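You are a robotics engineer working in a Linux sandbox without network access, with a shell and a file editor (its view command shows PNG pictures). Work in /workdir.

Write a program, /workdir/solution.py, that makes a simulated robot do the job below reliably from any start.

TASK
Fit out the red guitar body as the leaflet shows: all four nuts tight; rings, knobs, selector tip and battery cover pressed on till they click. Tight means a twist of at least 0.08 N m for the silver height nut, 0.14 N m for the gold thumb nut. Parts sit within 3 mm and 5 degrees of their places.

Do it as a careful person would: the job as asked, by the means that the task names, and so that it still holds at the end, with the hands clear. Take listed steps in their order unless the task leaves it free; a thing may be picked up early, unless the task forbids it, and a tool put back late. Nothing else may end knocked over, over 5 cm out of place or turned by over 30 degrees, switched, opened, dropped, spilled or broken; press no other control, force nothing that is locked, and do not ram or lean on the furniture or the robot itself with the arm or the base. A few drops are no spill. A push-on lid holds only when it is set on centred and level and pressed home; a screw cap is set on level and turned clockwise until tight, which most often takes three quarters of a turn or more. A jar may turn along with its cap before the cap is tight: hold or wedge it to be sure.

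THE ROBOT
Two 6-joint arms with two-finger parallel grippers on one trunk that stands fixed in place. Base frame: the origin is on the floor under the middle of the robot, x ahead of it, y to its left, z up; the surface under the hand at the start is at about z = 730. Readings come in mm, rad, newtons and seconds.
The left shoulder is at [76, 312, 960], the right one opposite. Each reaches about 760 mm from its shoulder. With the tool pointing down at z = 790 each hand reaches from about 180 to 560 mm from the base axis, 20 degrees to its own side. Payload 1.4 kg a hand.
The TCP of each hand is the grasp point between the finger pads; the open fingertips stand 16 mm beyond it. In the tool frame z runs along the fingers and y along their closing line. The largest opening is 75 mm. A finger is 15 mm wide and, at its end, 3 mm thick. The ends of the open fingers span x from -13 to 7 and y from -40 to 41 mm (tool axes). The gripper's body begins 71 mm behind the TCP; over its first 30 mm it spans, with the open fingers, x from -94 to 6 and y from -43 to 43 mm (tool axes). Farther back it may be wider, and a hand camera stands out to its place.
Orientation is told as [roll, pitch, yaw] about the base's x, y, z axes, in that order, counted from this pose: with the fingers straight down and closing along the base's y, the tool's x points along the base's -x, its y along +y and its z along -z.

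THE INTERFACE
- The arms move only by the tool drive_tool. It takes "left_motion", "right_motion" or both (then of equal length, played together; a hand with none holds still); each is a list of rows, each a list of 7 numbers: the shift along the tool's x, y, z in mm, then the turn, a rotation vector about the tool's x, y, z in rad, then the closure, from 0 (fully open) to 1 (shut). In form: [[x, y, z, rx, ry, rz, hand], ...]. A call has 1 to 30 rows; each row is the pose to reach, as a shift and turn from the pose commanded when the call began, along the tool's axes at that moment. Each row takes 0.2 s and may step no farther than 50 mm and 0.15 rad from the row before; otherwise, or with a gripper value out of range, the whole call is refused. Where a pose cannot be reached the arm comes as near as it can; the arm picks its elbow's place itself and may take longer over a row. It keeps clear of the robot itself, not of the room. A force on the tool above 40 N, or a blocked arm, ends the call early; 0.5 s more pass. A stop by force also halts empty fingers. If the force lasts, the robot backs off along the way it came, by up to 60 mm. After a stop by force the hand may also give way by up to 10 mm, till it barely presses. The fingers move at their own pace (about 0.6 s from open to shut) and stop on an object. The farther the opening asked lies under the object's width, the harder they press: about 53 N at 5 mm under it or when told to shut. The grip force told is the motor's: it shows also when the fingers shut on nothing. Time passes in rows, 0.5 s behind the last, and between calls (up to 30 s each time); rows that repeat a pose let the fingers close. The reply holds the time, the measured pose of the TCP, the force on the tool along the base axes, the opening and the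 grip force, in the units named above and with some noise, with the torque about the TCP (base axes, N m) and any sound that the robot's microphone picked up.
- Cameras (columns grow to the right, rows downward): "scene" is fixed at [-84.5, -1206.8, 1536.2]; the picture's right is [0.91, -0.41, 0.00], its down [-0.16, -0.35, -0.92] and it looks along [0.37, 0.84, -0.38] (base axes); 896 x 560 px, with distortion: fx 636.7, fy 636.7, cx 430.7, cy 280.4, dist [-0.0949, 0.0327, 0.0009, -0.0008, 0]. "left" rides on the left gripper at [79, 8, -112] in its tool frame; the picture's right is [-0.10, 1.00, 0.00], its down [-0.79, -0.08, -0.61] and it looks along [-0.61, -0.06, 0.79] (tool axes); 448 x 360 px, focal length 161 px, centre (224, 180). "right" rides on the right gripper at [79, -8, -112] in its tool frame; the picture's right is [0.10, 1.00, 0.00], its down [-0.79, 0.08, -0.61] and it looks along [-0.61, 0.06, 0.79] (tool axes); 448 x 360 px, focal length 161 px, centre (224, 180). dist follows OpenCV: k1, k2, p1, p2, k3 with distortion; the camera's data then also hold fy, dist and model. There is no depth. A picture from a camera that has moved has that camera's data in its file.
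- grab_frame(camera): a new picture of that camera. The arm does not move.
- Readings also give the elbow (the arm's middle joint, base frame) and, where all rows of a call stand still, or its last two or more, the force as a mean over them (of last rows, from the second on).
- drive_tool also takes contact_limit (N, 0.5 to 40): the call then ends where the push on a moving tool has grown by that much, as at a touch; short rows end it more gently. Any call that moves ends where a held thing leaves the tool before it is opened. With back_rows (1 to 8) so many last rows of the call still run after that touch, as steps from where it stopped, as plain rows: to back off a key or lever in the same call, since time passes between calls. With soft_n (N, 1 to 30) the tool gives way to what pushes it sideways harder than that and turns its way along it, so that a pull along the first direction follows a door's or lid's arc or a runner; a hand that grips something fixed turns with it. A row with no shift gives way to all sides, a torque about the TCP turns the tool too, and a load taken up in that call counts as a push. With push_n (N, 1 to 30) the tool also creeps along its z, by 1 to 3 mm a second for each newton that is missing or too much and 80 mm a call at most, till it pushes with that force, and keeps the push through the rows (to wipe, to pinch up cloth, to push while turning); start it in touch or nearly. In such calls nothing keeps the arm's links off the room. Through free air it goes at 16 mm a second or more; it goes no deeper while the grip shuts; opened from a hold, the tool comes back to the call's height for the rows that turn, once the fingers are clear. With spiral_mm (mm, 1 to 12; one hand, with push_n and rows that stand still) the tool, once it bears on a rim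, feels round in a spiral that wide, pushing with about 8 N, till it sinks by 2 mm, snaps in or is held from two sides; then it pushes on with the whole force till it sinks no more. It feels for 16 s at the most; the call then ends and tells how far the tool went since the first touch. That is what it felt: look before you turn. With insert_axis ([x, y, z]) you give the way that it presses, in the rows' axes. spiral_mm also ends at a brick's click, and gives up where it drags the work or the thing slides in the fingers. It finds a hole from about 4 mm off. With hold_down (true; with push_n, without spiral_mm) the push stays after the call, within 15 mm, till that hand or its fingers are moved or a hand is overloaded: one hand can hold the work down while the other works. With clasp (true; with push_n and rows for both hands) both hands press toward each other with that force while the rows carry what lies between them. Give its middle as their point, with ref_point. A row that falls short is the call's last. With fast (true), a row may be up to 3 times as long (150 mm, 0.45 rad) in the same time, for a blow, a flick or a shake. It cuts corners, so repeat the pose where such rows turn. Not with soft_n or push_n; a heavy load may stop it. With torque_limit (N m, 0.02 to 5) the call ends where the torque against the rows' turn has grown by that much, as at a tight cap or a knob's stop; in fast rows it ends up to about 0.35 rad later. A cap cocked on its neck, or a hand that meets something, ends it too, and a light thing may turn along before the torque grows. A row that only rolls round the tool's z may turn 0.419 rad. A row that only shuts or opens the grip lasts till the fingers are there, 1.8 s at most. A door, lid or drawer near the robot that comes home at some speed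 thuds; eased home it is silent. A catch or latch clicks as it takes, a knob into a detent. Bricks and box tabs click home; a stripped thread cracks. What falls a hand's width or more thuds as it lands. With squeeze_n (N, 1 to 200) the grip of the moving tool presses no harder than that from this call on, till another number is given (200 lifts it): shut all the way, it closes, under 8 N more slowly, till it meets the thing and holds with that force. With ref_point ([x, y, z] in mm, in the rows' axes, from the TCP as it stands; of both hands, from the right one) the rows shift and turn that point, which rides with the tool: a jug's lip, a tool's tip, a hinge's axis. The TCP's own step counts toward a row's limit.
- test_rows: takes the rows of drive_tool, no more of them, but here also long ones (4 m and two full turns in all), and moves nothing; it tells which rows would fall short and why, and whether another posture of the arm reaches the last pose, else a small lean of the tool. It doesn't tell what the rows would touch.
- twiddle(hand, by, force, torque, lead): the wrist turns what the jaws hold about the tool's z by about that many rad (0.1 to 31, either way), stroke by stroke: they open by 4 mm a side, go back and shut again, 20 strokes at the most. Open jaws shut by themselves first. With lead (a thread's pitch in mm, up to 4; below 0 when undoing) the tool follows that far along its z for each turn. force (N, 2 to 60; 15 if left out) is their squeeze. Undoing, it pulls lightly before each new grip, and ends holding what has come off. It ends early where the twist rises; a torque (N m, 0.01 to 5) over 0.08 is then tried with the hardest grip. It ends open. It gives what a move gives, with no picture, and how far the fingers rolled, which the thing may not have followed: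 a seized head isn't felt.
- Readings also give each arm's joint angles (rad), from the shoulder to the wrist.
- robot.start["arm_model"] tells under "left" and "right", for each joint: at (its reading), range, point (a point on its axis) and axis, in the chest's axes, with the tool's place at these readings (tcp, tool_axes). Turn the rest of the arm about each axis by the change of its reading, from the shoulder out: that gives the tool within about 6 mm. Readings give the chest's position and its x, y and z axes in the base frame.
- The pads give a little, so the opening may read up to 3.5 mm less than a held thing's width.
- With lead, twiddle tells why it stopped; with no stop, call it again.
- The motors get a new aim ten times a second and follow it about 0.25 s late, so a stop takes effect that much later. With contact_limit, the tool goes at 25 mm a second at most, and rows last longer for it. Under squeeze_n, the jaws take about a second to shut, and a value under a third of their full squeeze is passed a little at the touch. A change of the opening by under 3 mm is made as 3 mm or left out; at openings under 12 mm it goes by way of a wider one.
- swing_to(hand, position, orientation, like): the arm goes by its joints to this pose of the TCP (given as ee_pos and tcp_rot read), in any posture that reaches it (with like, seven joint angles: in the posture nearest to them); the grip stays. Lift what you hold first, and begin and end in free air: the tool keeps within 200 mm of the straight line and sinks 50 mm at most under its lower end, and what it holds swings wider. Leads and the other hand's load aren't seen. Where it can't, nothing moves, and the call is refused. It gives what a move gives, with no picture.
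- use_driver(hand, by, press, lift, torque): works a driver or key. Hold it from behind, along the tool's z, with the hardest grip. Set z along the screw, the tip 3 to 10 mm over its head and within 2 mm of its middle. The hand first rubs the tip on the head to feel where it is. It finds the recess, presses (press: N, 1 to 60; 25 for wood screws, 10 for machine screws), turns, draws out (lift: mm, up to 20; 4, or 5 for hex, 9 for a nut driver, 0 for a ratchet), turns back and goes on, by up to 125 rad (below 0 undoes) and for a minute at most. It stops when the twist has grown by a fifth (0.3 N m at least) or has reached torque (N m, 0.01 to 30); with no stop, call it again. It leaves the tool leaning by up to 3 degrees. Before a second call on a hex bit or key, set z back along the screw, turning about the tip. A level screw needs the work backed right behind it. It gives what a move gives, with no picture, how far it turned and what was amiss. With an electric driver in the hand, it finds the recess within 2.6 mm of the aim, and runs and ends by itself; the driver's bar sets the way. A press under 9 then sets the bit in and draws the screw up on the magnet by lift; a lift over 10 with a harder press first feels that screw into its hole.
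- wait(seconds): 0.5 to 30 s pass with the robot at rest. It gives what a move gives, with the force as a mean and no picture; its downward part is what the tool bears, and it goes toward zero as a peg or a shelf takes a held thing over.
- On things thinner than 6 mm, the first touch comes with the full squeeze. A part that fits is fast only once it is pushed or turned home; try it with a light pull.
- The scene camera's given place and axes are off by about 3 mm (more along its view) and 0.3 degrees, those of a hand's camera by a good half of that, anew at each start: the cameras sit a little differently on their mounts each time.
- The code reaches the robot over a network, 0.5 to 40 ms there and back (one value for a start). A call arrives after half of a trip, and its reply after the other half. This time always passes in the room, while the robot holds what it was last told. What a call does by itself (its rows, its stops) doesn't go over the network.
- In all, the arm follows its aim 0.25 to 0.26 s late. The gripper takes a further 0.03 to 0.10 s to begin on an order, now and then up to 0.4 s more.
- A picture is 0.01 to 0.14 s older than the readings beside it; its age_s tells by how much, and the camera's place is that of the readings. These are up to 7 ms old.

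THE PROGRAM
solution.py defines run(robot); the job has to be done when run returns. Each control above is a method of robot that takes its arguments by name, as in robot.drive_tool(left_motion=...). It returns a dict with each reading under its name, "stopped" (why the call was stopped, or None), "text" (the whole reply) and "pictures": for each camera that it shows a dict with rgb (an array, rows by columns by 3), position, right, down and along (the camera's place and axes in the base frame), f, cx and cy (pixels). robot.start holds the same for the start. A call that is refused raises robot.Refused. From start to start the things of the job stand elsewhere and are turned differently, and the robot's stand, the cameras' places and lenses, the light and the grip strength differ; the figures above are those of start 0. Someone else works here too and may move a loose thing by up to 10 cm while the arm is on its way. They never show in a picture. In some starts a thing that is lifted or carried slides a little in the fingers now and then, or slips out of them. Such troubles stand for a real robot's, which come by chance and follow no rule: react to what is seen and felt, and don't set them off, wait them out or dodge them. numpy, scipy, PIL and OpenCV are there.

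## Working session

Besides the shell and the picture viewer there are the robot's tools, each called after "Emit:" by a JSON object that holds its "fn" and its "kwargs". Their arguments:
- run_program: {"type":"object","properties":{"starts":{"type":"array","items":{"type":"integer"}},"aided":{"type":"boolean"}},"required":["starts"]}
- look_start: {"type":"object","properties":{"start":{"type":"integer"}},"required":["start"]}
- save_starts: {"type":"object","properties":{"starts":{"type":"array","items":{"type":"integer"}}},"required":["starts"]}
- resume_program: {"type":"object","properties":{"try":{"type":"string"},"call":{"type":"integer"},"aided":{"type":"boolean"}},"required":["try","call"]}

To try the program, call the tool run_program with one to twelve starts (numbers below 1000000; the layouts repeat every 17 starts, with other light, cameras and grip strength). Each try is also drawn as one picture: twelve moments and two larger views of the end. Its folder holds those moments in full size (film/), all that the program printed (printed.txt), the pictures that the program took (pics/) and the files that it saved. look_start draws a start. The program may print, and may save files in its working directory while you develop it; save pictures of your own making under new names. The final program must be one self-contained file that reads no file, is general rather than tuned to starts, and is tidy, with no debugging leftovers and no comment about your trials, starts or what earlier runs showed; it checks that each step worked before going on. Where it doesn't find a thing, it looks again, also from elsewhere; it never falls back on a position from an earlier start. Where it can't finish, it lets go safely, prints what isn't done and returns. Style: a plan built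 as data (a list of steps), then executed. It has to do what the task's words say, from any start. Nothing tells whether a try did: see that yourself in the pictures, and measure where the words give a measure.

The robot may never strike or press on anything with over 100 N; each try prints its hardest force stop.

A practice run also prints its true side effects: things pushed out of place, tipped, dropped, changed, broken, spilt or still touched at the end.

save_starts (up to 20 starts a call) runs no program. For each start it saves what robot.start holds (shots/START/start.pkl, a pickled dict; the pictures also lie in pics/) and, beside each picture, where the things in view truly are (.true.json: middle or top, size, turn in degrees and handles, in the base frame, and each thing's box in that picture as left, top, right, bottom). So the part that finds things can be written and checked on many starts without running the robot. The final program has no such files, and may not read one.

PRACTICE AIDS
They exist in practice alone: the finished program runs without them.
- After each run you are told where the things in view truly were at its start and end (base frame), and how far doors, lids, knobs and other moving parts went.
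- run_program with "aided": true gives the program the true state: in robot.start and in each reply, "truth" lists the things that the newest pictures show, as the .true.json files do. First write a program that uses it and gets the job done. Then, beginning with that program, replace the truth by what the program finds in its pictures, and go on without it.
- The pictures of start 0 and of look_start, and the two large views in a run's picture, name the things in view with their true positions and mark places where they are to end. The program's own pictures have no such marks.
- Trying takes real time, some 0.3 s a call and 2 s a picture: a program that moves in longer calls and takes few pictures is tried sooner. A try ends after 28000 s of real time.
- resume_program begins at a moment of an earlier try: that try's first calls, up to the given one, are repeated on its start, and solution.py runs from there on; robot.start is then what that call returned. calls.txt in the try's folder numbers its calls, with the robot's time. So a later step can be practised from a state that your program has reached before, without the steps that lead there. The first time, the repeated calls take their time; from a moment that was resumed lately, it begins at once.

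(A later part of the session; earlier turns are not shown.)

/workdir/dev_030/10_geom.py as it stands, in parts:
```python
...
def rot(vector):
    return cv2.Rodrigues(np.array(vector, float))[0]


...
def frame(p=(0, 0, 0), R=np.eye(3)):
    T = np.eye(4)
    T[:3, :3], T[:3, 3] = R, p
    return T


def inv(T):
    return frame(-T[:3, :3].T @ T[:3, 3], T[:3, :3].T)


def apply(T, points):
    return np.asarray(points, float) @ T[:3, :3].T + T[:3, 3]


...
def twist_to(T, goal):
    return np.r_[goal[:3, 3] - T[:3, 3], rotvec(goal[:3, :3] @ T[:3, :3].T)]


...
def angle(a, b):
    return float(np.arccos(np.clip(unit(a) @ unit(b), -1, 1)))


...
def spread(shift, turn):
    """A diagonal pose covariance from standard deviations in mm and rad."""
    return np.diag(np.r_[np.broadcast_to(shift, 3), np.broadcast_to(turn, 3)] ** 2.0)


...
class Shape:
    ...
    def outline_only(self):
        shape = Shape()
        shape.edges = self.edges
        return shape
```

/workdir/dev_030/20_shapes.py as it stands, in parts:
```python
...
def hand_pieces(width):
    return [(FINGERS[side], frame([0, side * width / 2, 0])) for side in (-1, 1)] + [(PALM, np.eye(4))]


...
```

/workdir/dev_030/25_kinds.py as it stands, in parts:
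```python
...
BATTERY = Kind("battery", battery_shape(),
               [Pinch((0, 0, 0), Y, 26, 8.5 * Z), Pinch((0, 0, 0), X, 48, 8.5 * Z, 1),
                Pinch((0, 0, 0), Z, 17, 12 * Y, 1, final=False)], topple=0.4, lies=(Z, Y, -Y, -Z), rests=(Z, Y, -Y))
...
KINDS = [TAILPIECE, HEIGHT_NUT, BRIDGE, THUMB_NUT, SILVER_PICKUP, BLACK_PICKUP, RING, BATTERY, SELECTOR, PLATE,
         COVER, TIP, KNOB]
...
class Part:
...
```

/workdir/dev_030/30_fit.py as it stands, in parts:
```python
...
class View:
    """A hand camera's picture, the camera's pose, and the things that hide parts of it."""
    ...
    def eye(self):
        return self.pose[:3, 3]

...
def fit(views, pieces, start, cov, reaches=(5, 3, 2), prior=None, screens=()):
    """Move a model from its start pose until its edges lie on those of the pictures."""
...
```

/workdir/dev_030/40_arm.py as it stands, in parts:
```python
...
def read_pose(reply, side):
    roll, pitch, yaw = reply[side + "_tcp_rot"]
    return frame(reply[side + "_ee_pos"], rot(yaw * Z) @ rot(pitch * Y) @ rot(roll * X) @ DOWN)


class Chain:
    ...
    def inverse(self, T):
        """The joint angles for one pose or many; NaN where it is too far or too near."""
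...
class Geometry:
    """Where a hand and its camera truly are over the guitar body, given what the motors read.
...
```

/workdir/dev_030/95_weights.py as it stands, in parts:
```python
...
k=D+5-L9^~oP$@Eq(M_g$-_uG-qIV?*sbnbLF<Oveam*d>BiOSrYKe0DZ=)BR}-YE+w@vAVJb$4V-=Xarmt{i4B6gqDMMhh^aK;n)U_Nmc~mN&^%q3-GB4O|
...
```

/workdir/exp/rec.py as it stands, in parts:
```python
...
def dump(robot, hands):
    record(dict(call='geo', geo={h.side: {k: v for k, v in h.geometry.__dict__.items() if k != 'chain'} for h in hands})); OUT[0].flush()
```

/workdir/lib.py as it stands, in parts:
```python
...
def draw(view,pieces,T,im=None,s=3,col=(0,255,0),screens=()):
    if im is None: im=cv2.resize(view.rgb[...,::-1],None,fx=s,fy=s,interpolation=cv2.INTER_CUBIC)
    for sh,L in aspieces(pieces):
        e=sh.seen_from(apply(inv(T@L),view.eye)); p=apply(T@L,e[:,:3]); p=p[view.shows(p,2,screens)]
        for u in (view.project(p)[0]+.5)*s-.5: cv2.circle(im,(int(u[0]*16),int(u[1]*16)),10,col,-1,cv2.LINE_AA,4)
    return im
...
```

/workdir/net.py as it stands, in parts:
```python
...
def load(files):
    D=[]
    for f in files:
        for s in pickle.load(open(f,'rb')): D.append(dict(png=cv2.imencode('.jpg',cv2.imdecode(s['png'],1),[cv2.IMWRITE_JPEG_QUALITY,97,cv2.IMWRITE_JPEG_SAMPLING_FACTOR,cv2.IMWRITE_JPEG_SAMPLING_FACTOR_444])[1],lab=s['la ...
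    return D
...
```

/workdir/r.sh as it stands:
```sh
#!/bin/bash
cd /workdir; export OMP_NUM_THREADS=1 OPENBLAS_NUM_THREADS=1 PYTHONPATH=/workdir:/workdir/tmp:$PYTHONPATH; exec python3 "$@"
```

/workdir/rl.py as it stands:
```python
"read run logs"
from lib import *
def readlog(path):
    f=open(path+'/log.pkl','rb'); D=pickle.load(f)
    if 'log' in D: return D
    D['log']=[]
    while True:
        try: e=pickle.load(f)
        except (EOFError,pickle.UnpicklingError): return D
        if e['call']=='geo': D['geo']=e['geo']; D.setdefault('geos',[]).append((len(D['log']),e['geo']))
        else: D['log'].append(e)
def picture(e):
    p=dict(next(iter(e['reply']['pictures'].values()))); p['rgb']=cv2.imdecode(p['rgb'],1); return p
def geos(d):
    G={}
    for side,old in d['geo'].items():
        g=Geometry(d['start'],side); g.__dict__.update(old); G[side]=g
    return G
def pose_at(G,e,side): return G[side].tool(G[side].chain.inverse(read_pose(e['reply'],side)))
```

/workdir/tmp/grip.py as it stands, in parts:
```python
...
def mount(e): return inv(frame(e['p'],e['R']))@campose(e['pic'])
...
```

```bash
cd /workdir && cat > tmp/ex2.py <<'E'
"ex2.py RUN : gather the examine cases of a run -> data/ex2_RUN.pkl ; cases() yields them"
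from rl import *
import collections,os
NAMES = {'black guitar pickup': 'black pickup', 'silver guitar pickup': 'silver pickup', 'silver guitar bridge': 'bridge', 'gold tailpiece': 'tailpiece', 'silver control plate': 'control plate', 'pickup selector': 'selector', 'blue preamp battery': 'battery', 'cream pickup ring': 'ring', 'silver height nut': 'height nut', 'gold thumb nut': 'thumb nut', 'black control knob': 'knob', 'orange selector tip': 'selector tip', 'black battery cover': 'battery cover'}
KN={k.name:k for k in KINDS}
def gather(run):
    out=[];P={}
    for path in sorted(glob.glob(f'/workdir/runs/{run}_start*')):
        d=readlog(path); name=path.split('/')[-1]; b=d['geo']['left']['body']
        B=frame([1.35,.9,0])@inv(frame([467+50*round((b[0,3]-467)/50),42+50*round((b[1,3]-42)/50),778],rot(-np.pi/2*Z)))
        pics={};width={}
        for e in d['log']:
            for s in ('left','right'):
                if 'reply' in e and s+'_width' in e['reply']: width[s]=e['reply'][s+'_width']
            if e['call']=='grab_frame': pics[e['n']]=(e,width[e['args']['camera']])
            if e.get('tag')=='examine':
                ts=[(apply(B,t['centre']),t) for t in pics[e['views'][-1][0]][0]['reply'].get('truth') or [] if NAMES.get(t['name'])==e['kind']]
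                p,t=min(ts,key=lambda a:np.linalg.norm(a[0]-e['spot'])) if ts else (None,None)
                for n,_,_ in e['views']: P[name,n]=(next(iter(pics[n][0]['reply']['pictures'].values())),pics[n][1])
                out.append(dict(run=name,kind=e['kind'],spot=e['spot'],pose=e['pose'],shown=e['shown'],views=e['views'],parts=e['parts'],true=p,t=t))
    pickle.dump((out,P),open(f'/workdir/data/ex2_{run}.pkl','wb')); print(run,len(out))
def cases(run,kinds=None):
    out,P=pickle.load(open(f'/workdir/data/ex2_{run}.pkl','rb')); cache={}
    for c in out:
        if kinds and c['kind'] not in kinds: continue
        vs=[]
        for n,pose,tool in c['views']:
            key=(c['run'],n)
            if key not in cache:
                if len(cache)>12: cache.pop(next(iter(cache)))
                p=dict(P[key][0]); p['rgb']=cv2.imdecode(p['rgb'],1)
                v=View(p,pose,[(s,tool@l) for s,l in hand_pieces(P[key][1])]); v.tool=tool; v.n=n; cache[key]=v
            vs.append(cache[key])
        c['vs']=vs; c['K']=KN[c['kind']]; c['others']=[Part(KN[n],p,fitted=True) for n,p in c['parts']]
        yield c
def err(c,pose):
    T=np.degrees(angle(pose[:3,2],Z)); t=c['t'].get('tilt') or 0
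    return np.linalg.norm(pose[:3,3]-c['true']),min(abs(T-t),abs(180-T-t) if 'nut' in c['kind'] or c['K'] is BATTERY else 999),T,t
def bad(c,e): return e[0]>3.3 or e[1]*c['K'].radius/57>3
if __name__=='__main__':
    for run in sys.argv[1:]:
        gather(run); n=collections.Counter(); nb=collections.Counter()
        for c in cases(run):
            if c['true'] is None: print(c['run'],c['kind'],'no truth',c['shown']); continue
            e=err(c,c['pose']); n[c['kind']]+=1
            if bad(c,e) or not c['shown']: nb[c['kind']]+=1; print(c['run'][4:],[v.n for v in c['vs']],c['kind'],c['true'].round(0),'T',e[3],'err %.1f T%.0f'%(e[0],e[2]),'' if c['shown'] else 'not shown')
        print({k:(n[k],nb[k]) for k in n})
E
./r.sh tmp/ex2.py 030 | cut -c1-400 | head -90
```

```text
030 679
030_start119 battery cover no truth True
start121 [808] thumb nut [-133. -198.  -38.] T 90 err 4.9 T0 
start121 [808, 811] thumb nut [-133. -198.  -38.] T 90 err 4.6 T0 
030_start121 battery cover no truth True
030_start121 battery cover no truth True
start122 [3213] control plate [282. 164. -24.] T 39 err 3.8 T40 
start122 [3213, 3215] control plate [282. 164. -24.] T 39 err 5.1 T38 
start124 [1055] black pickup [  15. -149.  -23.] T 0 err 3.4 T0 
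030_start125 battery cover no truth True
030_start125 battery cover no truth True
start126 [1143] silver pickup [-453. -104.  -29.] T 90 err 1.2 T90 not shown
start126 [1146] silver pickup [-453. -104.  -29.] T 90 err 1.2 T90 not shown
start126 [1152] silver pickup [-453. -104.  -29.] T 90 err 1.4 T90 not shown
start126 [1155, 1158, 1161] silver pickup [-453. -104.  -29.] T 90 err 0.6 T90 not shown
start126 [1161] silver pickup [-453. -104.  -29.] T 90 err 27.6 T0 
030_start126 battery cover no truth True
030_start126 battery cover no truth True
030_start126 battery cover no truth True
start126 [1731, 1734] knob [249. 156. -38.] T 88 err 2.3 T0 not shown
start126 [1734] knob [249. 156. -38.] T 88 err 2.7 T0 
start126 [1764] knob [-183. -143.  -26.] T 88 err 1.6 T0 
start126 [1764, 1768] knob [-183. -143.  -26.] T 88 err 1.6 T0 
start126 [1949] knob [-188. -146.  -26.] T 88 err 1.7 T0 
030_start126 knob no truth True
030_start126 knob no truth False
030_start126 knob no truth True
030_start126 knob no truth True
030_start126 knob no truth True
030_start126 knob no truth False
030_start126 knob no truth True
030_start126 knob no truth True
030_start126 knob no truth True
030_start126 knob no truth False
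030_start126 knob no truth True
start126 [2555] knob [-186. -145.  -28.] T 180 err 1.2 T0 
start126 [2555, 2559] knob [-186. -145.  -28.] T 180 err 0.7 T0 not shown
start126 [2559] knob [-186. -145.  -28.] T 180 err 1.3 T0 
start127 [865] thumb nut [-349. -120.  -26.] T 90 err 4.1 T0 
start127 [865, 868] thumb nut [-349. -120.  -26.] T 90 err 4.0 T0 not shown
start127 [895] thumb nut [-351. -112.  -26.] T 90 err 4.5 T0 
start127 [916] thumb nut [-349. -109.  -26.] T 90 err 5.5 T0 
start127 [933] thumb nut [-348. -104.  -26.] T 90 err 4.1 T0 
start127 [1243] control plate [-226. -106.  -20.] T 0 err 2.0 T6 
030_start127 battery cover no truth True
030_start127 battery cover no truth True
030_start127 battery cover no truth True
start127 [1407] knob [  38. -150.  -28.] T 0 err 4.2 T0 
start127 [1439] knob [241. 164. -40.] T 0 err 3.9 T0 
start128 [616] thumb nut [ -34. -203.  -38.] T 90 err 4.4 T0 
start128 [616, 619] thumb nut [ -34. -203.  -38.] T 90 err 4.8 T0 
start128 [2685] control plate [304. 149. -24.] T 13 err 1.1 T9 
030_start128 battery cover no truth True
030_start128 battery cover no truth True
030_start128 battery cover no truth True
030_start128 battery cover no truth True
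030_start128 battery cover no truth True
start129 [346] height nut [-218.   -3.  -32.] T 0 err 4.5 T0 
start129 [346, 349] height nut [-218.   -3.  -32.] T 0 err 5.1 T0 
start129 [547] tailpiece [-262. -177.  -30.] T 0 err 4.8 T0 
start129 [547, 550] tailpiece [-262. -177.  -30.] T 0 err 3.6 T0 
start129 [660] bridge [-236.   92.  -31.] T 0 err 4.2 T0 
start129 [660, 663] bridge [-236.   92.  -31.] T 0 err 4.0 T0 
start129 [693] thumb nut [-172. -159.  -30.] T 0 err 5.2 T0 
start129 [693, 696] thumb nut [-172. -159.  -30.] T 0 err 5.5 T0 
start129 [869] thumb nut [-181. -140.  -30.] T 0 err 5.1 T0 
start129 [869, 872] thumb nut [-181. -140.  -30.] T 0 err 5.5 T0 
start129 [1052] thumb nut [-184. -142.  -30.] T 0 err 5.5 T0 
start129 [1052, 1055] thumb nut [-184. -142.  -30.] T 0 err 5.7 T0 
start129 [1244] thumb nut [-180. -142.  -30.] T 0 err 5.4 T0 
start129 [1244, 1247] thumb nut [-180. -142.  -30.] T 0 err 5.4 T0 
start129 [1418] thumb nut [-183. -141.  -30.] T 0 err 5.2 T0 
start129 [1988, 1991] ring [-437.  134.  -36.] T 9 err 6.6 T8 
start129 [2331] knob [-185. -145.  -28.] T 0 err 4.4 T0 
start129 [2331, 2334] knob [-185. -145.  -28.] T 0 err 3.5 T0 
start130 [1291] ring [-434. -126.  -35.] T 12 err 2.1 T9 
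start130 [1399, 1402] battery [ 219. -191.  -30.] T 25 err 3.7 T24 
start131 [1050] control plate [334. -29. -20.] T 0 err 3.1 T25 
030_start131 battery cover no truth True
{'height nut': (53, 2), 'tailpiece': (30, 2), 'bridge': (26, 2), 'thumb nut': (93, 18), 'silver pickup': (49, 5), 'black pickup': (39, 1), 'ring': (84, 2), 'battery': (54, 1), 'selector': (26, 0), 'control plate': (48, 5), 'battery cover': (36, 0), 'selector tip': (48, 0), 'knob': (65, 12)}
```

```bash
cd /workdir && cat dev/50_body.py; sed -n 95,189p dev/40_arm.py; awk '/^thumb nut/{exit} {print}' runs/030_start129/say.txt | sed 's/  */ /g' | grep -v "^ turned\|^ miss\|^ plan\|^ width" | cut -c1-130 | head -70
```

```text
# ---------------------------------------------------------------- finding the guitar body


def spot_body(view):
    """The pose of the red body's outline in a picture, in the frame of the camera's pose."""
    cell, half = 4.0, 52
    rgb = view.pixels
    red = np.where((rgb[..., 0] > 1.7 * rgb[..., 1:].max(2)) & (rgb[..., 0] > 45), 1, -1).astype(np.float32)
    xs, ys = np.meshgrid(np.arange(50, 1000, cell), np.arange(-550, 550, cell))
    ground = np.stack([xs, ys, np.full_like(xs, BODY_Z)], -1)
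    plan = sample(red, view.project(ground)[0]) * view.shows(ground.reshape(-1, 3)).reshape(xs.shape)
    best = (0, None)
    for yaw in np.arange(72) * np.pi / 36:
        outline = (OUTLINE @ rot(yaw * Z)[:2, :2].T / cell + half).round().astype(np.int32)
        stencil = cv2.polylines(np.zeros((2 * half + 1,) * 2, np.float32), [outline], True, -1, 9)
        match = cv2.matchTemplate(plan.astype(np.float32), cv2.fillPoly(stencil, [outline], 1), cv2.TM_CCORR)
        _, score, _, (i, j) = cv2.minMaxLoc(match)
        if score / np.abs(stencil).sum() > best[0]:
            best = (score / np.abs(stencil).sum(), frame(ground[j + half, i + half], rot(yaw * Z)))
    return best[1] if best[0] > 0.3 else None


def learn_from(hand, view, marks, screens=FIXTURES, expected=np.eye(4), play=0.0):
    """Fit marks to a picture, let the arm learn from it, and put the view and the hand into the marks' frame.

    Gives the marks' pose, or None if they were not made out; they are then taken to be as expected.
    """
    geometry, found = hand.geometry, None

    def fitted(stride, reaches, n=1):
        cov = geometry.doubt(hand.q, hand.lag) + play + spread([stride, stride, 0], [0, 0, stride / 300])
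        steps = set(stride * np.arange(-n, n + 1))
        shifts = itertools.product(steps, steps, {-stride, 0, stride})
        starts = [frame([x, y, 0], rot(turn / 170 * Z)) @ expected for x, y, turn in shifts]
        return max((fit([view], marks, T, cov, reaches, expected, screens) for T in starts), key=lambda r: r.found)

    result = fitted(0 if geometry.lessons else 12, (8, 6, 4, 3, 2) if geometry.lessons < 6 else (5, 3, 2))
    if geometry.lessons and result.score < 0.5 and result.amount > 60:
        wider = fitted(7, (5, 3, 2), 2)
        say(f"    wider {result.score:.2f} {wider.score:.2f} {wider.pose[:3, 3]}")
        if wider.score > result.score + 0.2:
            result = wider
            geometry.loosen(4)
    note(tag="marks", score=result.score, amount=result.amount, pose=result.pose, play=np.ndim(play))
    if result.score > 0.5 and result.amount > (20 if geometry.lessons else 90):
        geometry.learn(hand.q, hand.lag, view.pose, result, 6 * play)
        change = hand.pose @ inv(view.tool)
        view.move(change)
        cov = geometry.doubt(hand.q, hand.lag) + play
        found = fit([view], marks, change @ result.pose, cov, (3, 2), expected, screens).pose
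    hand.bias = inv(expected if found is None else found)
    view.move(hand.bias)
    return found


def find_body(hand, marks):
    """Look for the body from one place after another, until its pockets are made out."""
    geometry = hand.geometry
    for x, y, distance in ((510, 0, 330), (510, 0, 260), (500, 150, 330), (500, -150, 330), (400, 0, 380), (620, 0, 380)):
        geometry.reset(frame([0, 0, BODY_Z]))
        goal = hand.reachable_gaze(np.array([x, y, 0.0]), distance, 0.3)
        if goal is None:
            continue
        hand.travel(goal, 4)
        view = hand.look()
        view.move(geometry.body)
        body = spot_body(view)
        if body is not None:
            geometry.reset(body)
            hand.travel(hand.reachable_gaze(np.array([-20.0, 0, 0]), 240, 0.3), 4)
            if learn_from(hand, hand.look(), marks) is not None:
                return
    raise Trouble("the guitar body was not found")

def camera_pose(picture):
    axes = np.c_[picture["right"], picture["down"], picture["along"]]
    return frame(picture["position"], rot(rotvec(axes)))


class Geometry:
    """Where a hand and its camera truly are over the guitar body, given what the motors read.

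    The unknowns are the pose of the robot's base, each joint's offset and sag, the first
    joint's play and the tool's seat. They are learnt from sightings of the body and the board.
    """

    SPREAD = np.r_[0.01, [0.03] * 2, [0.05] * 3, 0.002, 0.002, 0.008, 0.01, 0.1, [0.3] * 3, [0.002] * 3]
    USUAL = np.r_[np.zeros(6), 0.001, 0, 0.01, 0.02, -0.5, np.zeros(6)]
    BASE_SPREAD = np.array([30, 30, 3, 0.01, 0.01, 0.1])

    def __init__(self, start, side):
        self.chain = Chain(start, side)
        self.mount = inv(read_pose(start, side)) @ camera_pose(start["pictures"][side])
        self.mount[:3, 3] = 79, 7.7 * self.chain.mirror, -112.4
        self.reset(frame([0, 0, BODY_Z]))

    def reset(self, body):
        """Start anew from a rough pose of the body in the base frame."""
        self.body, self.errors, self.lessons = body, self.USUAL, 0
        self.cov = np.diag(np.r_[self.BASE_SPREAD, self.SPREAD] ** 2)
        self.loosen(0)

    def loosen(self, shift):
        """Sum up the sightings so far, and allow that the board has been pushed about so far since."""
        self.cov[:6, :6] += spread([shift, shift, 0], [0, 0, shift / 400])
        self.prior, self.sightings = (self.body, self.errors, np.linalg.inv(self.cov)), []

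    def basis(self, q, lag):
        return np.c_[np.eye(6), np.diag(self.chain.gravity(q))[:, 1:5], np.eye(6)[:, 0] * lag]

    def true_joints(self, q, lag):
        return q - FLEX * lag + self.basis(q, lag) @ self.errors[:11]

    def seat(self):
        return frame(self.errors[11:14], rot(self.errors[14:]))

    def tool(self, q, lag=0.0):
        return inv(self.body) @ self.chain.forward(self.true_joints(q, lag)) @ self.seat()

    def rough_joints(self, goals):
        """About the readings for each of these tool poses; NaN where the arm can't take it."""
        T = self.body @ goals
        return np.where(self.chain.clear(T)[..., None] > 8, self.chain.inverse(T) - self.errors[:6], np.nan)

    def joints(self, goal):
        """The readings at which the tool is truly at the goal."""
        q = self.chain.inverse(self.body @ goal @ inv(self.seat()))
        return q - self.basis(q - self.errors[:6], 0.0) @ self.errors[:11] if np.isfinite(q).all() else q

    def slope(self, q, lag, origin):
        """How the unknowns shift and turn a frame at this origin that rides with the hand."""
        basis, T = self.basis(q, lag), self.tool(q, lag)
        back = np.kron(np.eye(2), self.body[:3, :3].T)
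        joints = back @ self.chain.jacobian(self.true_joints(q, lag), apply(self.body, origin))
        seat = carry(T[:3, 3], origin) @ np.kron(np.eye(2), T[:3, :3])
        wobble = joints * [8e-4, 8e-4, 8e-4, 2e-3, 2e-3, 2e-3]
        return np.c_[-carry(np.zeros(3), origin) @ back, joints @ basis, seat], wobble @ wobble.T + spread(0.2, 5e-4)

    def doubt(self, q, lag, origin=np.zeros(3)):
        """The covariance of where the hand's camera sees a frame at the origin."""
        J, noise = self.slope(q, lag, origin)
        return J @ self.cov @ J.T + noise

    def learn(self, q, lag, camera, result, play):
        """Take in a fit of marks that have this play to a picture that was taken to be from this camera pose."""
        noise = self.slope(q, lag, np.zeros(3))[1] + play
        weight = result.information @ np.linalg.inv(np.eye(6) + noise @ result.information)
        self.sightings.append((q, lag, inv(camera) @ result.pose, weight))
        self.lessons += 1
        for _ in range(2):
            body, errors, A = self.prior
            b = A @ np.r_[twist_to(self.body, body), errors - self.errors]
            for q, lag, seen, weight in self.sightings:
                miss = twist_to(np.eye(4), self.tool(q, lag) @ self.mount @ seen)
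                J = self.slope(q, lag, np.zeros(3))[0]
                weight = weight / max(1, miss @ weight @ miss / 12) ** 0.5
                A, b = A + J.T @ weight @ J, b - J.T @ weight @ miss
            self.cov = np.linalg.inv(A)
            step = self.cov @ b
            self.body, self.errors = nudge(self.body, step[:6]), self.errors + step[6:]

    def fit_mount(self, pictures, width):
        """Find the camera's place on the hand from the outline of the open fingers."""
        pieces = [(shape.outline_only(), T) for shape, T in hand_pieces(width)[:2]]
        views = [View(picture, self.mount) for picture in pictures]
        result = fit(views, pieces, np.eye(4), spread(1.7, 0.002), (7, 5, 3, 2))
        if result.score > 0.5:
            self.mount = inv(result.pose) @ self.mount
body [ 560.8 -104.7] known 17 []
height nut t 132 call 89 real 99 cpu 14
 seen [0.22] [0.64] [-428.9 -131.9 -38.7] T126 err [-0.3 -1.8 -0.7] trueT 50
 seen [0.18, 1.42] [0.61, 0.9] [-429.1 -132.8 -39. ] T55 err [-0.4 -2.7 -1. ] trueT 50
 left tilt 25 final False opening 38 miss [-0.3 -0.1 -0.8]
 load 0.80 found 25/25 value 0.47 gain 0.02 moved 1.2 err [ 0.5 -3.3 -2.4] trueT 50
 put at [-102. -156. -36.] tilt 30 slant 0 lift 0.0 miss [-0.6 -0.3 0.9]
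 seen [1.01] [0.54] [-104.1 -159.2 -32. ] T0 err [-1.5 -1.1 0. ] trueT 0
 seen [1.13] [0.61] [-102.8 -158. -32. ] T0 err [-0.2 0.1 0. ] trueT 0
 seen [1.1, 0.7] [0.63, 0.72] [-102.8 -157.8 -32. ] T0 err [-0.1 0.3 0. ] trueT 0
 right tilt 38 final True opening 38 miss [0.3 1. 0.8]
 load 0.65 found 31/11 value -0.17 gain 0.07 moved 0.8 err [-0.1 -0.8 0.1] trueT 0
 fitting at tilt 37 lift 0.0
 load 0.75 found 34/11 value -0.49 gain 0.07 moved 0.6 err [ 0.3 -0.5 0.4] trueT 1
 load 0.62 found 27/25 value -0.18 gain 0.02 moved 0.3 err [ 0.9 -0. 0.4] trueT 0
 dab 0 aim [0. 0.] top 14.5 landed [ 0.6 -0.9 12.4] now [ 0.7 -0. 5.7]
 sink left 0.1 z 25.2 F [5.3, 3.4, 1.7] w 18.6
 inspect 0.65/0.67 found 33/35 like 0.00 off [-0.2 0.5 0.1 0.1 0. -0. ] true [-79.7 35.9 11. ] yaw -102.0 T 0
 strokes right tilt 53 turn 90
height nut t 687 call 342 real 557 cpu 49
 seen [1.07] [0.68] [-222.1 -4. -32. ] T0 err [-4.4 -0.9 0. ] trueT 0
 seen [0.83, 0.39] [0.63, 0.56] [-222.1 -5.5 -32. ] T0 err [-4.5 -2.4 0. ] trueT 0
 left tilt 30 final True opening 38 miss [-0.2 -1.2 -1. ]
 load 0.55 found 24/10 value -0.62 gain 0.31 moved 0.6 err [-4.8 -3.9 -1. ] trueT 0
 fitting at tilt 30 lift 0.0
 load 0.78 found 34/33 value 0.48 gain 0.03 moved 0.3 err [-2.9 -1.6 -0.2] trueT 1
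 load 0.66 found 29/26 value 0.53 gain 0.02 moved 0.3 err [-2.4 -2.1 0.2] trueT 1
 dab 0 aim [0. 0.] top 14.5 landed [ 0.3 -0.3 15.7] now [ 0.9 -0.3 15.6]
 load 0.66 found 29/27 value 0.58 gain 0.05 moved 0.0 err [-1.8 -1.3 0.3] trueT 1
 dab 1 aim [-0.2 0.5] top 15.6 landed [-0.3 0.1 15. ] now [-0.6 -0.8 6.9]
 sink left -0.4 z 24.9 F [2.4, -1.8, 0.1] w 17.4
 inspect 0.56/0.51 found 29/25 like 0.38 off [-0. -0.2 -0.1 0. 0. -0. ] true [-78.7 -37.1 11. ] yaw -103.0 T 0
 strokes right tilt 38 turn 120
tailpiece t 1154 call 543 real 916 cpu 83
 seen [1.05] [0.74] [-266.5 -177.5 -29.5] T0 err [-4.8 -0.4 0.5] trueT 0
 seen [0.96, 0.59] [0.73, 0.53] [-265.2 -177.4 -29.5] T0 err [-3.5 -0.3 0.5] trueT 0
 left tilt 30 final True opening 36 miss [-0.7 -0.3 -1.3]
 load 0.54 found 52/56 value 0.36 gain 0.04 moved 2.3 err [-4.5 -0.1 -1.5] trueT 0
 fitting at tilt 31 lift 0.0
 load 0.58 found 57/44 value 0.21 gain 0.05 moved 1.0 err [-1.3 -4.6 1. ] trueT 0
 load 0.63 found 62/62 value 0.37 gain 0.01 moved 0.6 err [-1.2 -3.9 1.8] trueT 1
 dab 0 aim [0. 0.] top 22.5 landed [ 0.9 -0. 25.3] now [ 1.4 0.1 25.2]
 load 0.63 found 62/62 value 0.29 gain 0.01 moved 0.3 err [-1.3 -4.9 1.6] trueT 0
 dab 1 aim [-0.5 0. ] top 24.5 landed [-0.4 -0.4 24.7] now [ 0.9 0.8 24.6]
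 load 0.63 found 61/62 value 0.34 gain 0.01 moved 0.3 err [-1.5 -4.2 1.5] trueT 0
 dab 2 aim [-0.2 1. ] top 24.6 landed [ 0.2 1. 25.2] now [ 1. 1.6 25. ]
 load 0.60 found 59/60 value 0.30 gain 0.05 moved 2.2 err [-1. -3.4 3.3] trueT 0
 dab 3 aim [ 0. -1.5] top 25.0 landed [ 0.2 -1. 26.6] now [ 1.1 1.3 26.3]
 load 0.64 found 64/62 value 0.33 gain 0.02 moved 1.6 err [-1.1 -3.1 0.7] trueT 1
 dab 4 aim [-1. 0.8] top 26.3 landed [-0.6 0.4 25. ] now [-0.2 1.2 24.5]
 load 0.62 found 63/62 value 0.36 gain 0.01 moved 0.7 err [-0.5 -3.4 0.7] trueT 1
 dab 5 aim [-0.2 1.8] top 26.3 landed [ 0.9 1.4 24.7] now [ 2.2 3.3 24.6]
 load 0.60 found 60/61 value 0.40 gain 0.01 moved 0.3 err [-0.8 -3.7 0.9] trueT 0
 dab 6 aim [-0.5 -1.8] top 26.3 landed [-0.6 -1.9 24.7] now [ 0.4 -0.4 24.5]
 load 0.60 found 60/60 value 0.30 gain 0.01 moved 0.2 err [-0.8 -3.5 1.2] trueT 1
 dab 7 aim [-1. 1.5] top 26.3 landed [-1.7 1.5 24.6] now [-0.6 1.7 24.6]
 load 0.63 found 64/63 value 0.39 gain 0.01 moved 0.3 err [-1.4 -4.6 1.3] trueT 1
 dab 8 aim [ 1.2 -1.2] top 26.3 landed [ 1.9 -0.7 25.1] now [ 2. 0. 25.1]
 load 0.62 found 62/63 value 0.39 gain 0.01 moved 0.5 err [-0.7 -3.4 0.7] trueT 1
 dab 9 aim [-1.5 -0.5] top 26.3 landed [-0.9 -0.6 26.4] now [-0.5 -0.1 24.2]
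 load 0.59 found 60/59 value 0.39 gain 0.01 moved 0.2 err [-0.8 -3.3 0.7] trueT 1
 dab 10 aim [-0.2 2.2] top 26.3 landed [ 0.2 2.8 27.9] now [ 0.1 1.8 24.4]
 load 0.64 found 65/64 value 0.39 gain 0.01 moved 0.3 err [-1.5 -3.1 1.3] trueT 1
 dab 11 aim [ 0.8 -2. ] top 26.3 landed [-0.1 -3.9 18.4] now [-0.1 -3.9 18.4]
 sink left 2.6 z 24.3 F [-2.9, 1.6, -1.0] w 17.1
 sink left 1.0 z 22.7 F [-10.5, 6.2, 1.3] w 17.1
 inspect 0.56/0.67 found 66/77 like 0.63 off [-0.3 1.4 5.7 -1.7 -1.7 -0.4] true [-125.7 -2.1 9. ] yaw -90.0 T 0
 inspect 0.59/0.61 found 143/147 like 0.83 off [-0.4 -1.8 0.7 0.3 -0.1 -0.3] true [-125.7 -2.1 9. ] yaw -90.0 T 0
bridge t 1429 call 657 real 1072 cpu 91
 seen [0.73] [0.62] [-239.8 91.5 -31. ] T0 err [-4.2 -0.4 0. ] trueT 0
```

```bash
cd /workdir && cat > tmp/mounts.py <<'E'
from rl import *
for path in sorted(glob.glob('/workdir/runs/030_start*')):
    f=open(path+'/log.pkl','rb'); D=pickle.load(f); geo=None
    while geo is None:
        e=pickle.load(f)
        if e['call']=='geo': geo=e['geo']
    s=path[-3:]
    for side in ('left','right'):
        g=Geometry(D['start'],side); m0=g.mount.copy()
        pieces=[(shape.outline_only(),T) for shape,T in hand_pieces(75.)[:2]]
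        r=fit([View(D['start']['pictures'][side],m0)],pieces,np.eye(4),spread(1.7,.002),(7,5,3,2))
        s+=' | %s %s sc %.2f seat %s'%(side[0],(geo[side]['mount'][:3,3]-m0[:3,3]).round(1),r.score,geo[side]['errors'][11:14].round(1))
    print(s)
E
./r.sh tmp/mounts.py
```

```text
119 | l [2.6 2.2 1.1] sc 0.86 seat [ 0.1  0.1 -0.2] | r [ 0.1 -0.5 -1.1] sc 0.92 seat [-0.1 -0.1 -0. ]
120 | l [ 0.1 -0.3  1.1] sc 0.92 seat [-0.   0.2 -0.1] | r [-2.2  0.2  1.6] sc 0.90 seat [ 0.1 -0.1 -0.1]
121 | l [0.5 0.2 1.3] sc 0.91 seat [ 0.1  0.  -0.1] | r [ 0.8  0.5 -1.1] sc 0.92 seat [-0.1 -0.1 -0. ]
122 | l [1.6 1.7 0.5] sc 0.88 seat [0.  0.2 0. ] | r [-0.4 -0.7 -0.3] sc 0.90 seat [ 0.2 -0.1 -0.3]
124 | l [ 0.5  0.5 -0.5] sc 0.85 seat [ 0.1  0.2 -0.2] | r [-1.1  0.   1.2] sc 0.91 seat [ 0.1  0.  -0.2]
125 | l [-2.3 -1.   1.1] sc 0.92 seat [-0.   0.2 -0. ] | r [ 2.7  2.4 -1.8] sc 0.85 seat [-0.   0.  -0.1]
126 | l [-1.7  0.2  2.8] sc 0.85 seat [-0.  -0.1 -0.1] | r [ 1.3 -0.1  0.9] sc 0.91 seat [-0.2  0.1 -0. ]
127 | l [0.9 0.7 0.4] sc 0.86 seat [-0.1  0.2 -0.1] | r [-0.5 -1.4  2.6] sc 0.90 seat [-0.2 -0.  -0.1]
128 | l [-2.  -0.4  2.1] sc 0.87 seat [-0.1  0.2 -0.1] | r [ 2.7 -1.2 -0.3] sc 0.88 seat [-0.1 -0.  -0.1]
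129 | l [0.6 1.2 0.3] sc 0.79 seat [-0.3  0.1  0.1] | r [1.8 0.7 1.1] sc 0.92 seat [-0.1 -0.1 -0.2]
130 | l [-2.  -1.5  0.2] sc 0.84 seat [-0.2  0.2  0.1] | r [ 0.9 -0.8  0.5] sc 0.90 seat [-0.2 -0.  -0.1]
131 | l [ 0.7 -1.  -1.2] sc 0.87 seat [ 0.   0.2 -0.1] | r [-1.5 -1.4  2.9] sc 0.88 seat [-0.1 -0.1 -0.1]
```

```bash
cd /workdir && cat > tmp/m2.py <<'E'
from rl import *
D=pickle.load(open('/workdir/runs/030_start129/log.pkl','rb')); side='left'
g=Geometry(D['start'],side); m0=g.mount.copy()
pieces=[(shape.outline_only(),T) for shape,T in hand_pieces(75.)[:2]]
v=View(D['start']['pictures'][side],m0); res=[]
for x in (-4,-2,0,2,4):
  for y in (-2,0,2):
    for z in (-3,0,3):
        r=fit([v],pieces,frame([x,y,z]),spread(1.7,.002),(3,2,2),np.eye(4)); res.append((round(r.score,2),tuple((-r.pose[:3,3]).round(1))))
print(sorted(set(res))[::-1][:8])
r=fit([v],pieces,np.eye(4),spread(1.7,.002),(7,5,3,2))
im=draw(v,pieces,r.pose,s=3); cv2.imwrite('/workdir/tmp/a.png',im[::-1,::-1])
E
./r.sh tmp/m2.py
```

```text
[(np.float64(0.79), (np.float64(0.7), np.float64(1.1), np.float64(0.3))), (np.float64(0.79), (np.float64(0.6), np.float64(1.1), np.float64(0.3))), (np.float64(0.79), (np.float64(0.6), np.float64(1.0), np.float64(0.3))), (np.float64(0.49), (np.float64(5.7), np.float64(-0.9), np.float64(-7.3))), (np.float64(0.49), (np.float64(5.6), np.float64(-0.9), np.float64(-7.3))), (np.float64(0.44), (np.float64(-3.1), np.float64(1.0), np.float64(-4.5))), (np.float64(0.44), (np.float64(-3.2), np.float64(1.0), np.float64(-4.5))), (np.float64(0.44), (np.float64(-3.2), np.float64(1.0), np.float64(-4.6)))]
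```

View /workdir/tmp/a.png

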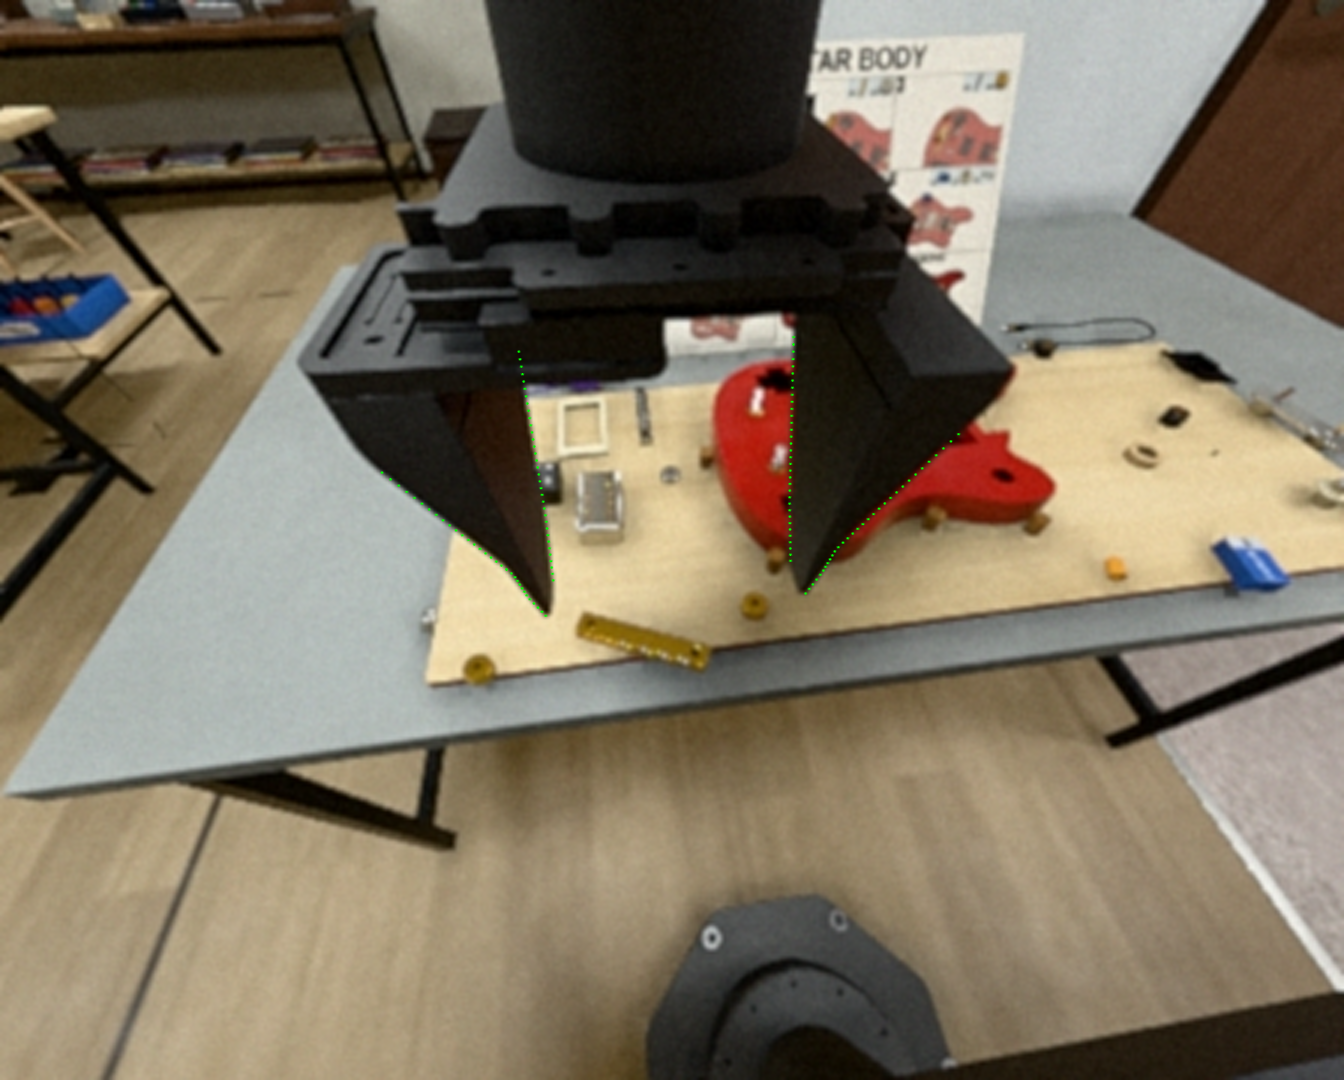

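```bash
cd /workdir && cat > tmp/mk.py <<'E'
"mk.py RUN side a b : mark fits"
from rl import *
d=readlog('/workdir/runs/'+sys.argv[1]); side=sys.argv[2]; a,b=int(sys.argv[3]),int(sys.argv[4]); last=None; G=geos(d); pose={}
for at,e in enumerate(d['log']):
    if e['call']!='note':
        for s in G:
            if s+'_width' in e['reply']: pose[s]=read_pose(e['reply'],s)
    if e['call']=='grab_frame': last=e
    if e.get('tag')=='marks' and last['args']['camera']==side and a<=last['n']<=b:
        q=G[side].chain.inverse(pose[side])
        print(last['n'],'sc %.2f am %3.0f'%(e['score'],e['amount']),'body' if e['play'] else 'edge',(twist_to(np.eye(4),e['pose'])*[1,1,1,1000,1000,1000]).round(1),'q',q.round(2))
for n,g in d['geos'][:8]: print(g[side]['body'][:3,3].round(1),(g[side]['errors'][:11]*1000).round(0))
E
./r.sh tmp/mk.py 030_start129 left 0 720 | sed 's/  */ /g' | cut -c1-120
```

```text
9 sc 0.58 am 245 edge [ 7.9 0.8 -0.6 -46.7 -7.7 -5.2] q [0.67 0.96 0.76 0.81 1.57 0.01]
12 sc 0.69 am 207 edge [-1.9 2.7 -2.8 1.1 5.5 15. ] q [0.52 0.96 0.83 0.77 1.48 0.82]
15 sc 0.68 am 181 edge [ 2.5 1.9 -1.9 6.4 -7.7 5.3] q [0.6 0.99 0.66 1.07 1.82 1.4 ]
18 sc 0.70 am 246 edge [-1.3 2.5 -0.7 11.3 0.6 3.9] q [0.5 0.99 0.74 0.87 1.21 0.44]
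21 sc 0.69 am 289 edge [ 1.1 -1.2 0.4 2.7 -2.3 3.3] q [ 0.86 1.11 0.65 0.84 1.92 -0.43]
24 sc 0.73 am 247 edge [ 2.1 3.1 -0.4 6.3 -3.7 4.6] q [ 0.77 0.84 1.15 0.61 1.54 -1.2 ]
27 sc 0.64 am 319 edge [-0.6 -1.4 0.8 8.1 -1.8 1.1] q [ 0.74 0.79 1.25 0.44 1.71 -0.24]
30 sc 0.61 am 245 edge [ 2.2 -0.4 0.2 2.5 -11.5 8.4] q [0.93 0.78 1.17 0.79 1.57 0.04]
33 sc 0.63 am 117 edge [-0.3 -0.4 -2.5 -2.1 0.1 0.7] q [0.48 0.8 1.08 1.14 1.57 0.03]
36 sc 0.70 am 117 edge [ 0.2 -2.2 -1.5 1.5 3. -2.3] q [-0.05 0.64 1.39 1.03 1.58 0.04]
39 sc 0.78 am 23 edge [-0.3 0. -0.3 0.2 1. 0.2] q [-0.02 0.93 0.94 0.74 1.58 0.04]
42 sc 0.63 am 160 edge [-2.6 -0.2 -1.6 -2.7 6.3 4.6] q [0.29 1.07 0.68 0.83 1.57 0.04]
45 sc 0.75 am 176 edge [-0.8 1.7 -2.1 4.4 1. 0. ] q [0.51 1.17 0.65 0.47 1.57 0.04]
93 sc 0.80 am 28 edge [-0.3 1.4 0.1 0.1 -0.4 3.1] q [-0.18 0.8 1.3 1.06 1.57 0.68]
97 sc 0.66 am 33 edge [-2. 1.3 -2.2 7.2 5.2 -0.5] q [-0.17 0.63 1.74 0.86 1.16 -1.71]
101 sc 0.67 am 32 edge [-1. 0.6 -0.9 8.8 3.9 -1.6] q [-0.18 0.63 1.79 0.77 1.15 -1.69]
109 sc 0.80 am 28 edge [-1. 2. 1.2 5. 0.9 4.3] q [ 0.98 0.79 1.59 0.64 2.06 -1.77]
113 sc 0.69 am 47 edge [ 0.8 -0.7 0.4 -2.8 -5.2 3.3] q [0.6 1.03 0.92 1.06 1.54 0.69]
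346 sc 0.75 am 26 edge [ 5.2 0. 0.4 0.8 -3. 3.3] q [0.27 1.09 0.63 1.13 1.53 0.71]
349 sc 0.72 am 24 edge [ 0.2 1.5 1. 2.8 -1.4 1. ] q [ 0.35 0.86 1.33 0.45 1.53 -0.01]
355 sc 0.75 am 22 edge [-0.1 1.8 1.4 3.9 -1.7 1.5] q [ 0.35 0.87 1.34 0.41 1.54 -0.02]
358 sc 0.68 am 252 body [-1.5 -1.8 -0.9 3.4 4.3 -8. ] q [0.62 0.99 0.92 0.7 1.54 0.01]
360 sc 0.67 am 231 body [ -2. -2. -0.9 4.6 3.8 -10.9] q [ 0.61 0.99 0.98 0.66 1.55 -0. ]
365 sc 0.64 am 207 body [ -2.2 -2.2 -1.1 3.2 3.8 -12.9] q [ 0.61 1.01 0.95 0.68 1.55 -0. ]
374 sc 0.70 am 244 body [-2.5 -0.2 -0.7 3.9 3. -4.5] q [ 0.61 0.97 0.96 0.69 1.54 -0. ]
547 sc 0.77 am 34 edge [ 0.3 -1. -0.3 -1. 0.2 3.7] q [0.29 0.74 1.37 1.04 1.55 0.67]
550 sc 0.62 am 29 edge [ 0.4 -1.3 1.9 6.4 -0.9 -0.3] q [0.54 0.56 1.82 0.84 2.06 1.72]
555 sc 0.70 am 27 edge [-0. -0.4 0.5 1.7 -0.4 0.8] q [0.55 0.58 1.84 0.81 2.07 1.75]
558 sc 0.82 am 149 body [-3.5 1.6 -1. 2.5 1.2 -4.9] q [0.55 1.07 0.77 0.85 1.84 0.53]
563 sc 0.81 am 161 body [-3.7 1.8 -1.5 1. -0. -2.4] q [0.55 1.1 0.76 0.82 1.82 0.51]
571 sc 0.80 am 142 body [-3.6 2. -1.1 1.7 0.8 -6.5] q [0.55 1.1 0.73 0.84 1.83 0.51]
577 sc 0.81 am 149 body [-3.3 1.9 -1. 2.3 1.1 -3.6] q [0.55 1.11 0.73 0.84 1.82 0.51]
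582 sc 0.81 am 159 body [-2.8 1.8 -1.3 1.8 -0. -4.9] q [0.55 1.13 0.7 0.85 1.82 0.51]
590 sc 0.80 am 231 body [-3.2 2.5 -0.8 2.3 1.1 1.1] q [0.54 1.17 0.59 0.93 1.81 0.51]
595 sc 0.80 am 271 body [-2.3 1.3 -0.5 2.9 0.2 -2. ] q [0.54 1.17 0.59 0.94 1.82 0.51]
600 sc 0.81 am 268 body [-2.9 1.8 -0.6 2.4 0.8 -1.3] q [0.54 1.19 0.56 0.96 1.8 0.51]
606 sc 0.81 am 271 body [-1.9 1.6 -0.6 3.2 0.2 -1.1] q [0.54 1.16 0.61 0.93 1.81 0.51]
615 sc 0.82 am 151 body [-2.1 1.9 -1.1 2.2 1.3 -4.7] q [0.54 1.2 0.54 0.99 1.81 0.51]
624 sc 0.81 am 271 body [-1.5 1.9 -0.1 3.7 -0.8 -2.7] q [0.55 1.21 0.52 0.98 1.81 0.51]
634 sc 0.79 am 246 body [-1.9 1.3 -0.7 2.2 0.6 -1.8] q [0.54 1.19 0.54 0.98 1.81 0.51]
642 sc 0.80 am 272 body [-1.5 1.2 -0.1 3.5 -0.9 -3.4] q [0.54 1.19 0.55 0.98 1.81 0.51]
654 sc 0.78 am 263 body [-2.1 1.5 -0.3 2.2 0.5 -0.7] q [0.54 1.13 0.62 0.95 1.8 0.51]
657 sc 0.77 am 142 body [-1.1 1.1 0.4 0.9 -0.2 -0.6] q [0.35 0.85 1.09 0.69 1.49 1.07]
660 sc 0.73 am 27 edge [ 1.3 2.4 1.3 4.8 -1.8 -1.1] q [0.16 1.03 0.89 0.61 1.5 0.74]
663 sc 0.68 am 27 edge [ 0.9 1.1 1. 2.9 -2.2 -0.8] q [0.31 1.14 0.84 0.52 1.74 0.26]
674 sc 0.73 am 22 edge [ 0.6 0.6 0.7 2.1 -1.7 -0.6] q [0.31 1.17 0.83 0.52 1.74 0.25]
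677 sc 0.81 am 202 body [-2.2 -0.4 -0.9 0.1 -1. 5.1] q [0.65 1.15 0.68 0.8 1.91 0.56]
682 sc 0.79 am 251 body [-2.6 -0.5 -0.1 2.4 -1.9 5.3] q [0.65 1.12 0.77 0.72 1.93 0.57]
690 sc 0.84 am 221 body [-2.3 0.8 -0.7 0.7 1.5 4.6] q [0.64 1.18 0.54 0.9 1.93 0.58]
693 sc 0.84 am 45 edge [ 1.5 0.1 0.5 1.3 -2.7 2.9] q [0.49 1.01 0.88 1.25 1.57 0.69]
696 sc 0.70 am 37 edge [ 1.2 -0.5 4.1 8.1 -4.8 0.3] q [ 0.57 0.4 2.17 -0.08 1.5 -0.06]
705 sc 0.73 am 36 edge [ 1. 0.7 3.4 7. -4. 1.2] q [ 0.58 0.42 2.18 -0.11 1.49 -0.07]
708 sc 0.74 am 172 body [-2.8 0.9 -0.3 3.9 0.7 -9.3] q [ 0.47 1.03 0.87 0.57 1.53 -0.01]
710 sc 0.74 am 186 body [-3.1 0.5 -0.3 3.3 -0.3 -8.2] q [ 0.47 1.07 0.88 0.55 1.53 -0.02]
717 sc 0.74 am 165 body [-0.6 0.8 -1. 2.3 2.6 -6. ] q [ 0.46 1.06 0.86 0.54 1.52 -0.02]
[ 560.8 -104.7 776.5] [ -0. -42. 14. 8. 8. -17. 3. 1. -0. 16. -489.]
[ 560.8 -104.7 776.5] [ -0. -42. 14. 8. 8. -17. 3. 1. -0. 16. -489.]
[ 560.7 -104.4 774.5] [ -0. -42. 27. 5. 8. -16. 3. -0. -4. 15. -493.]
[ 561. -107.9 775.5] [ -0. -41. 26. 5. 8. -16. 3. -0. -2. 13. -465.]
[ 559.1 -107.1 775.4] [ -0. -29. 13. 7. 5. -16. 2. 3. -6. 21. -468.]
[ 560.5 -107.7 775.2] [ -0. -26. 9. 6. 6. -17. 2. 3. -3. 20. -470.]
[ 560.4 -107.4 773.6] [ -0. -14. 13. 14. 5. -12. 1. 0. 4. 19. -477.]
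[ 561.2 -105.6 773.3] [ -0. -10. 10. 13. 6. -13. 1. 1. 4. 18. -467.]
```

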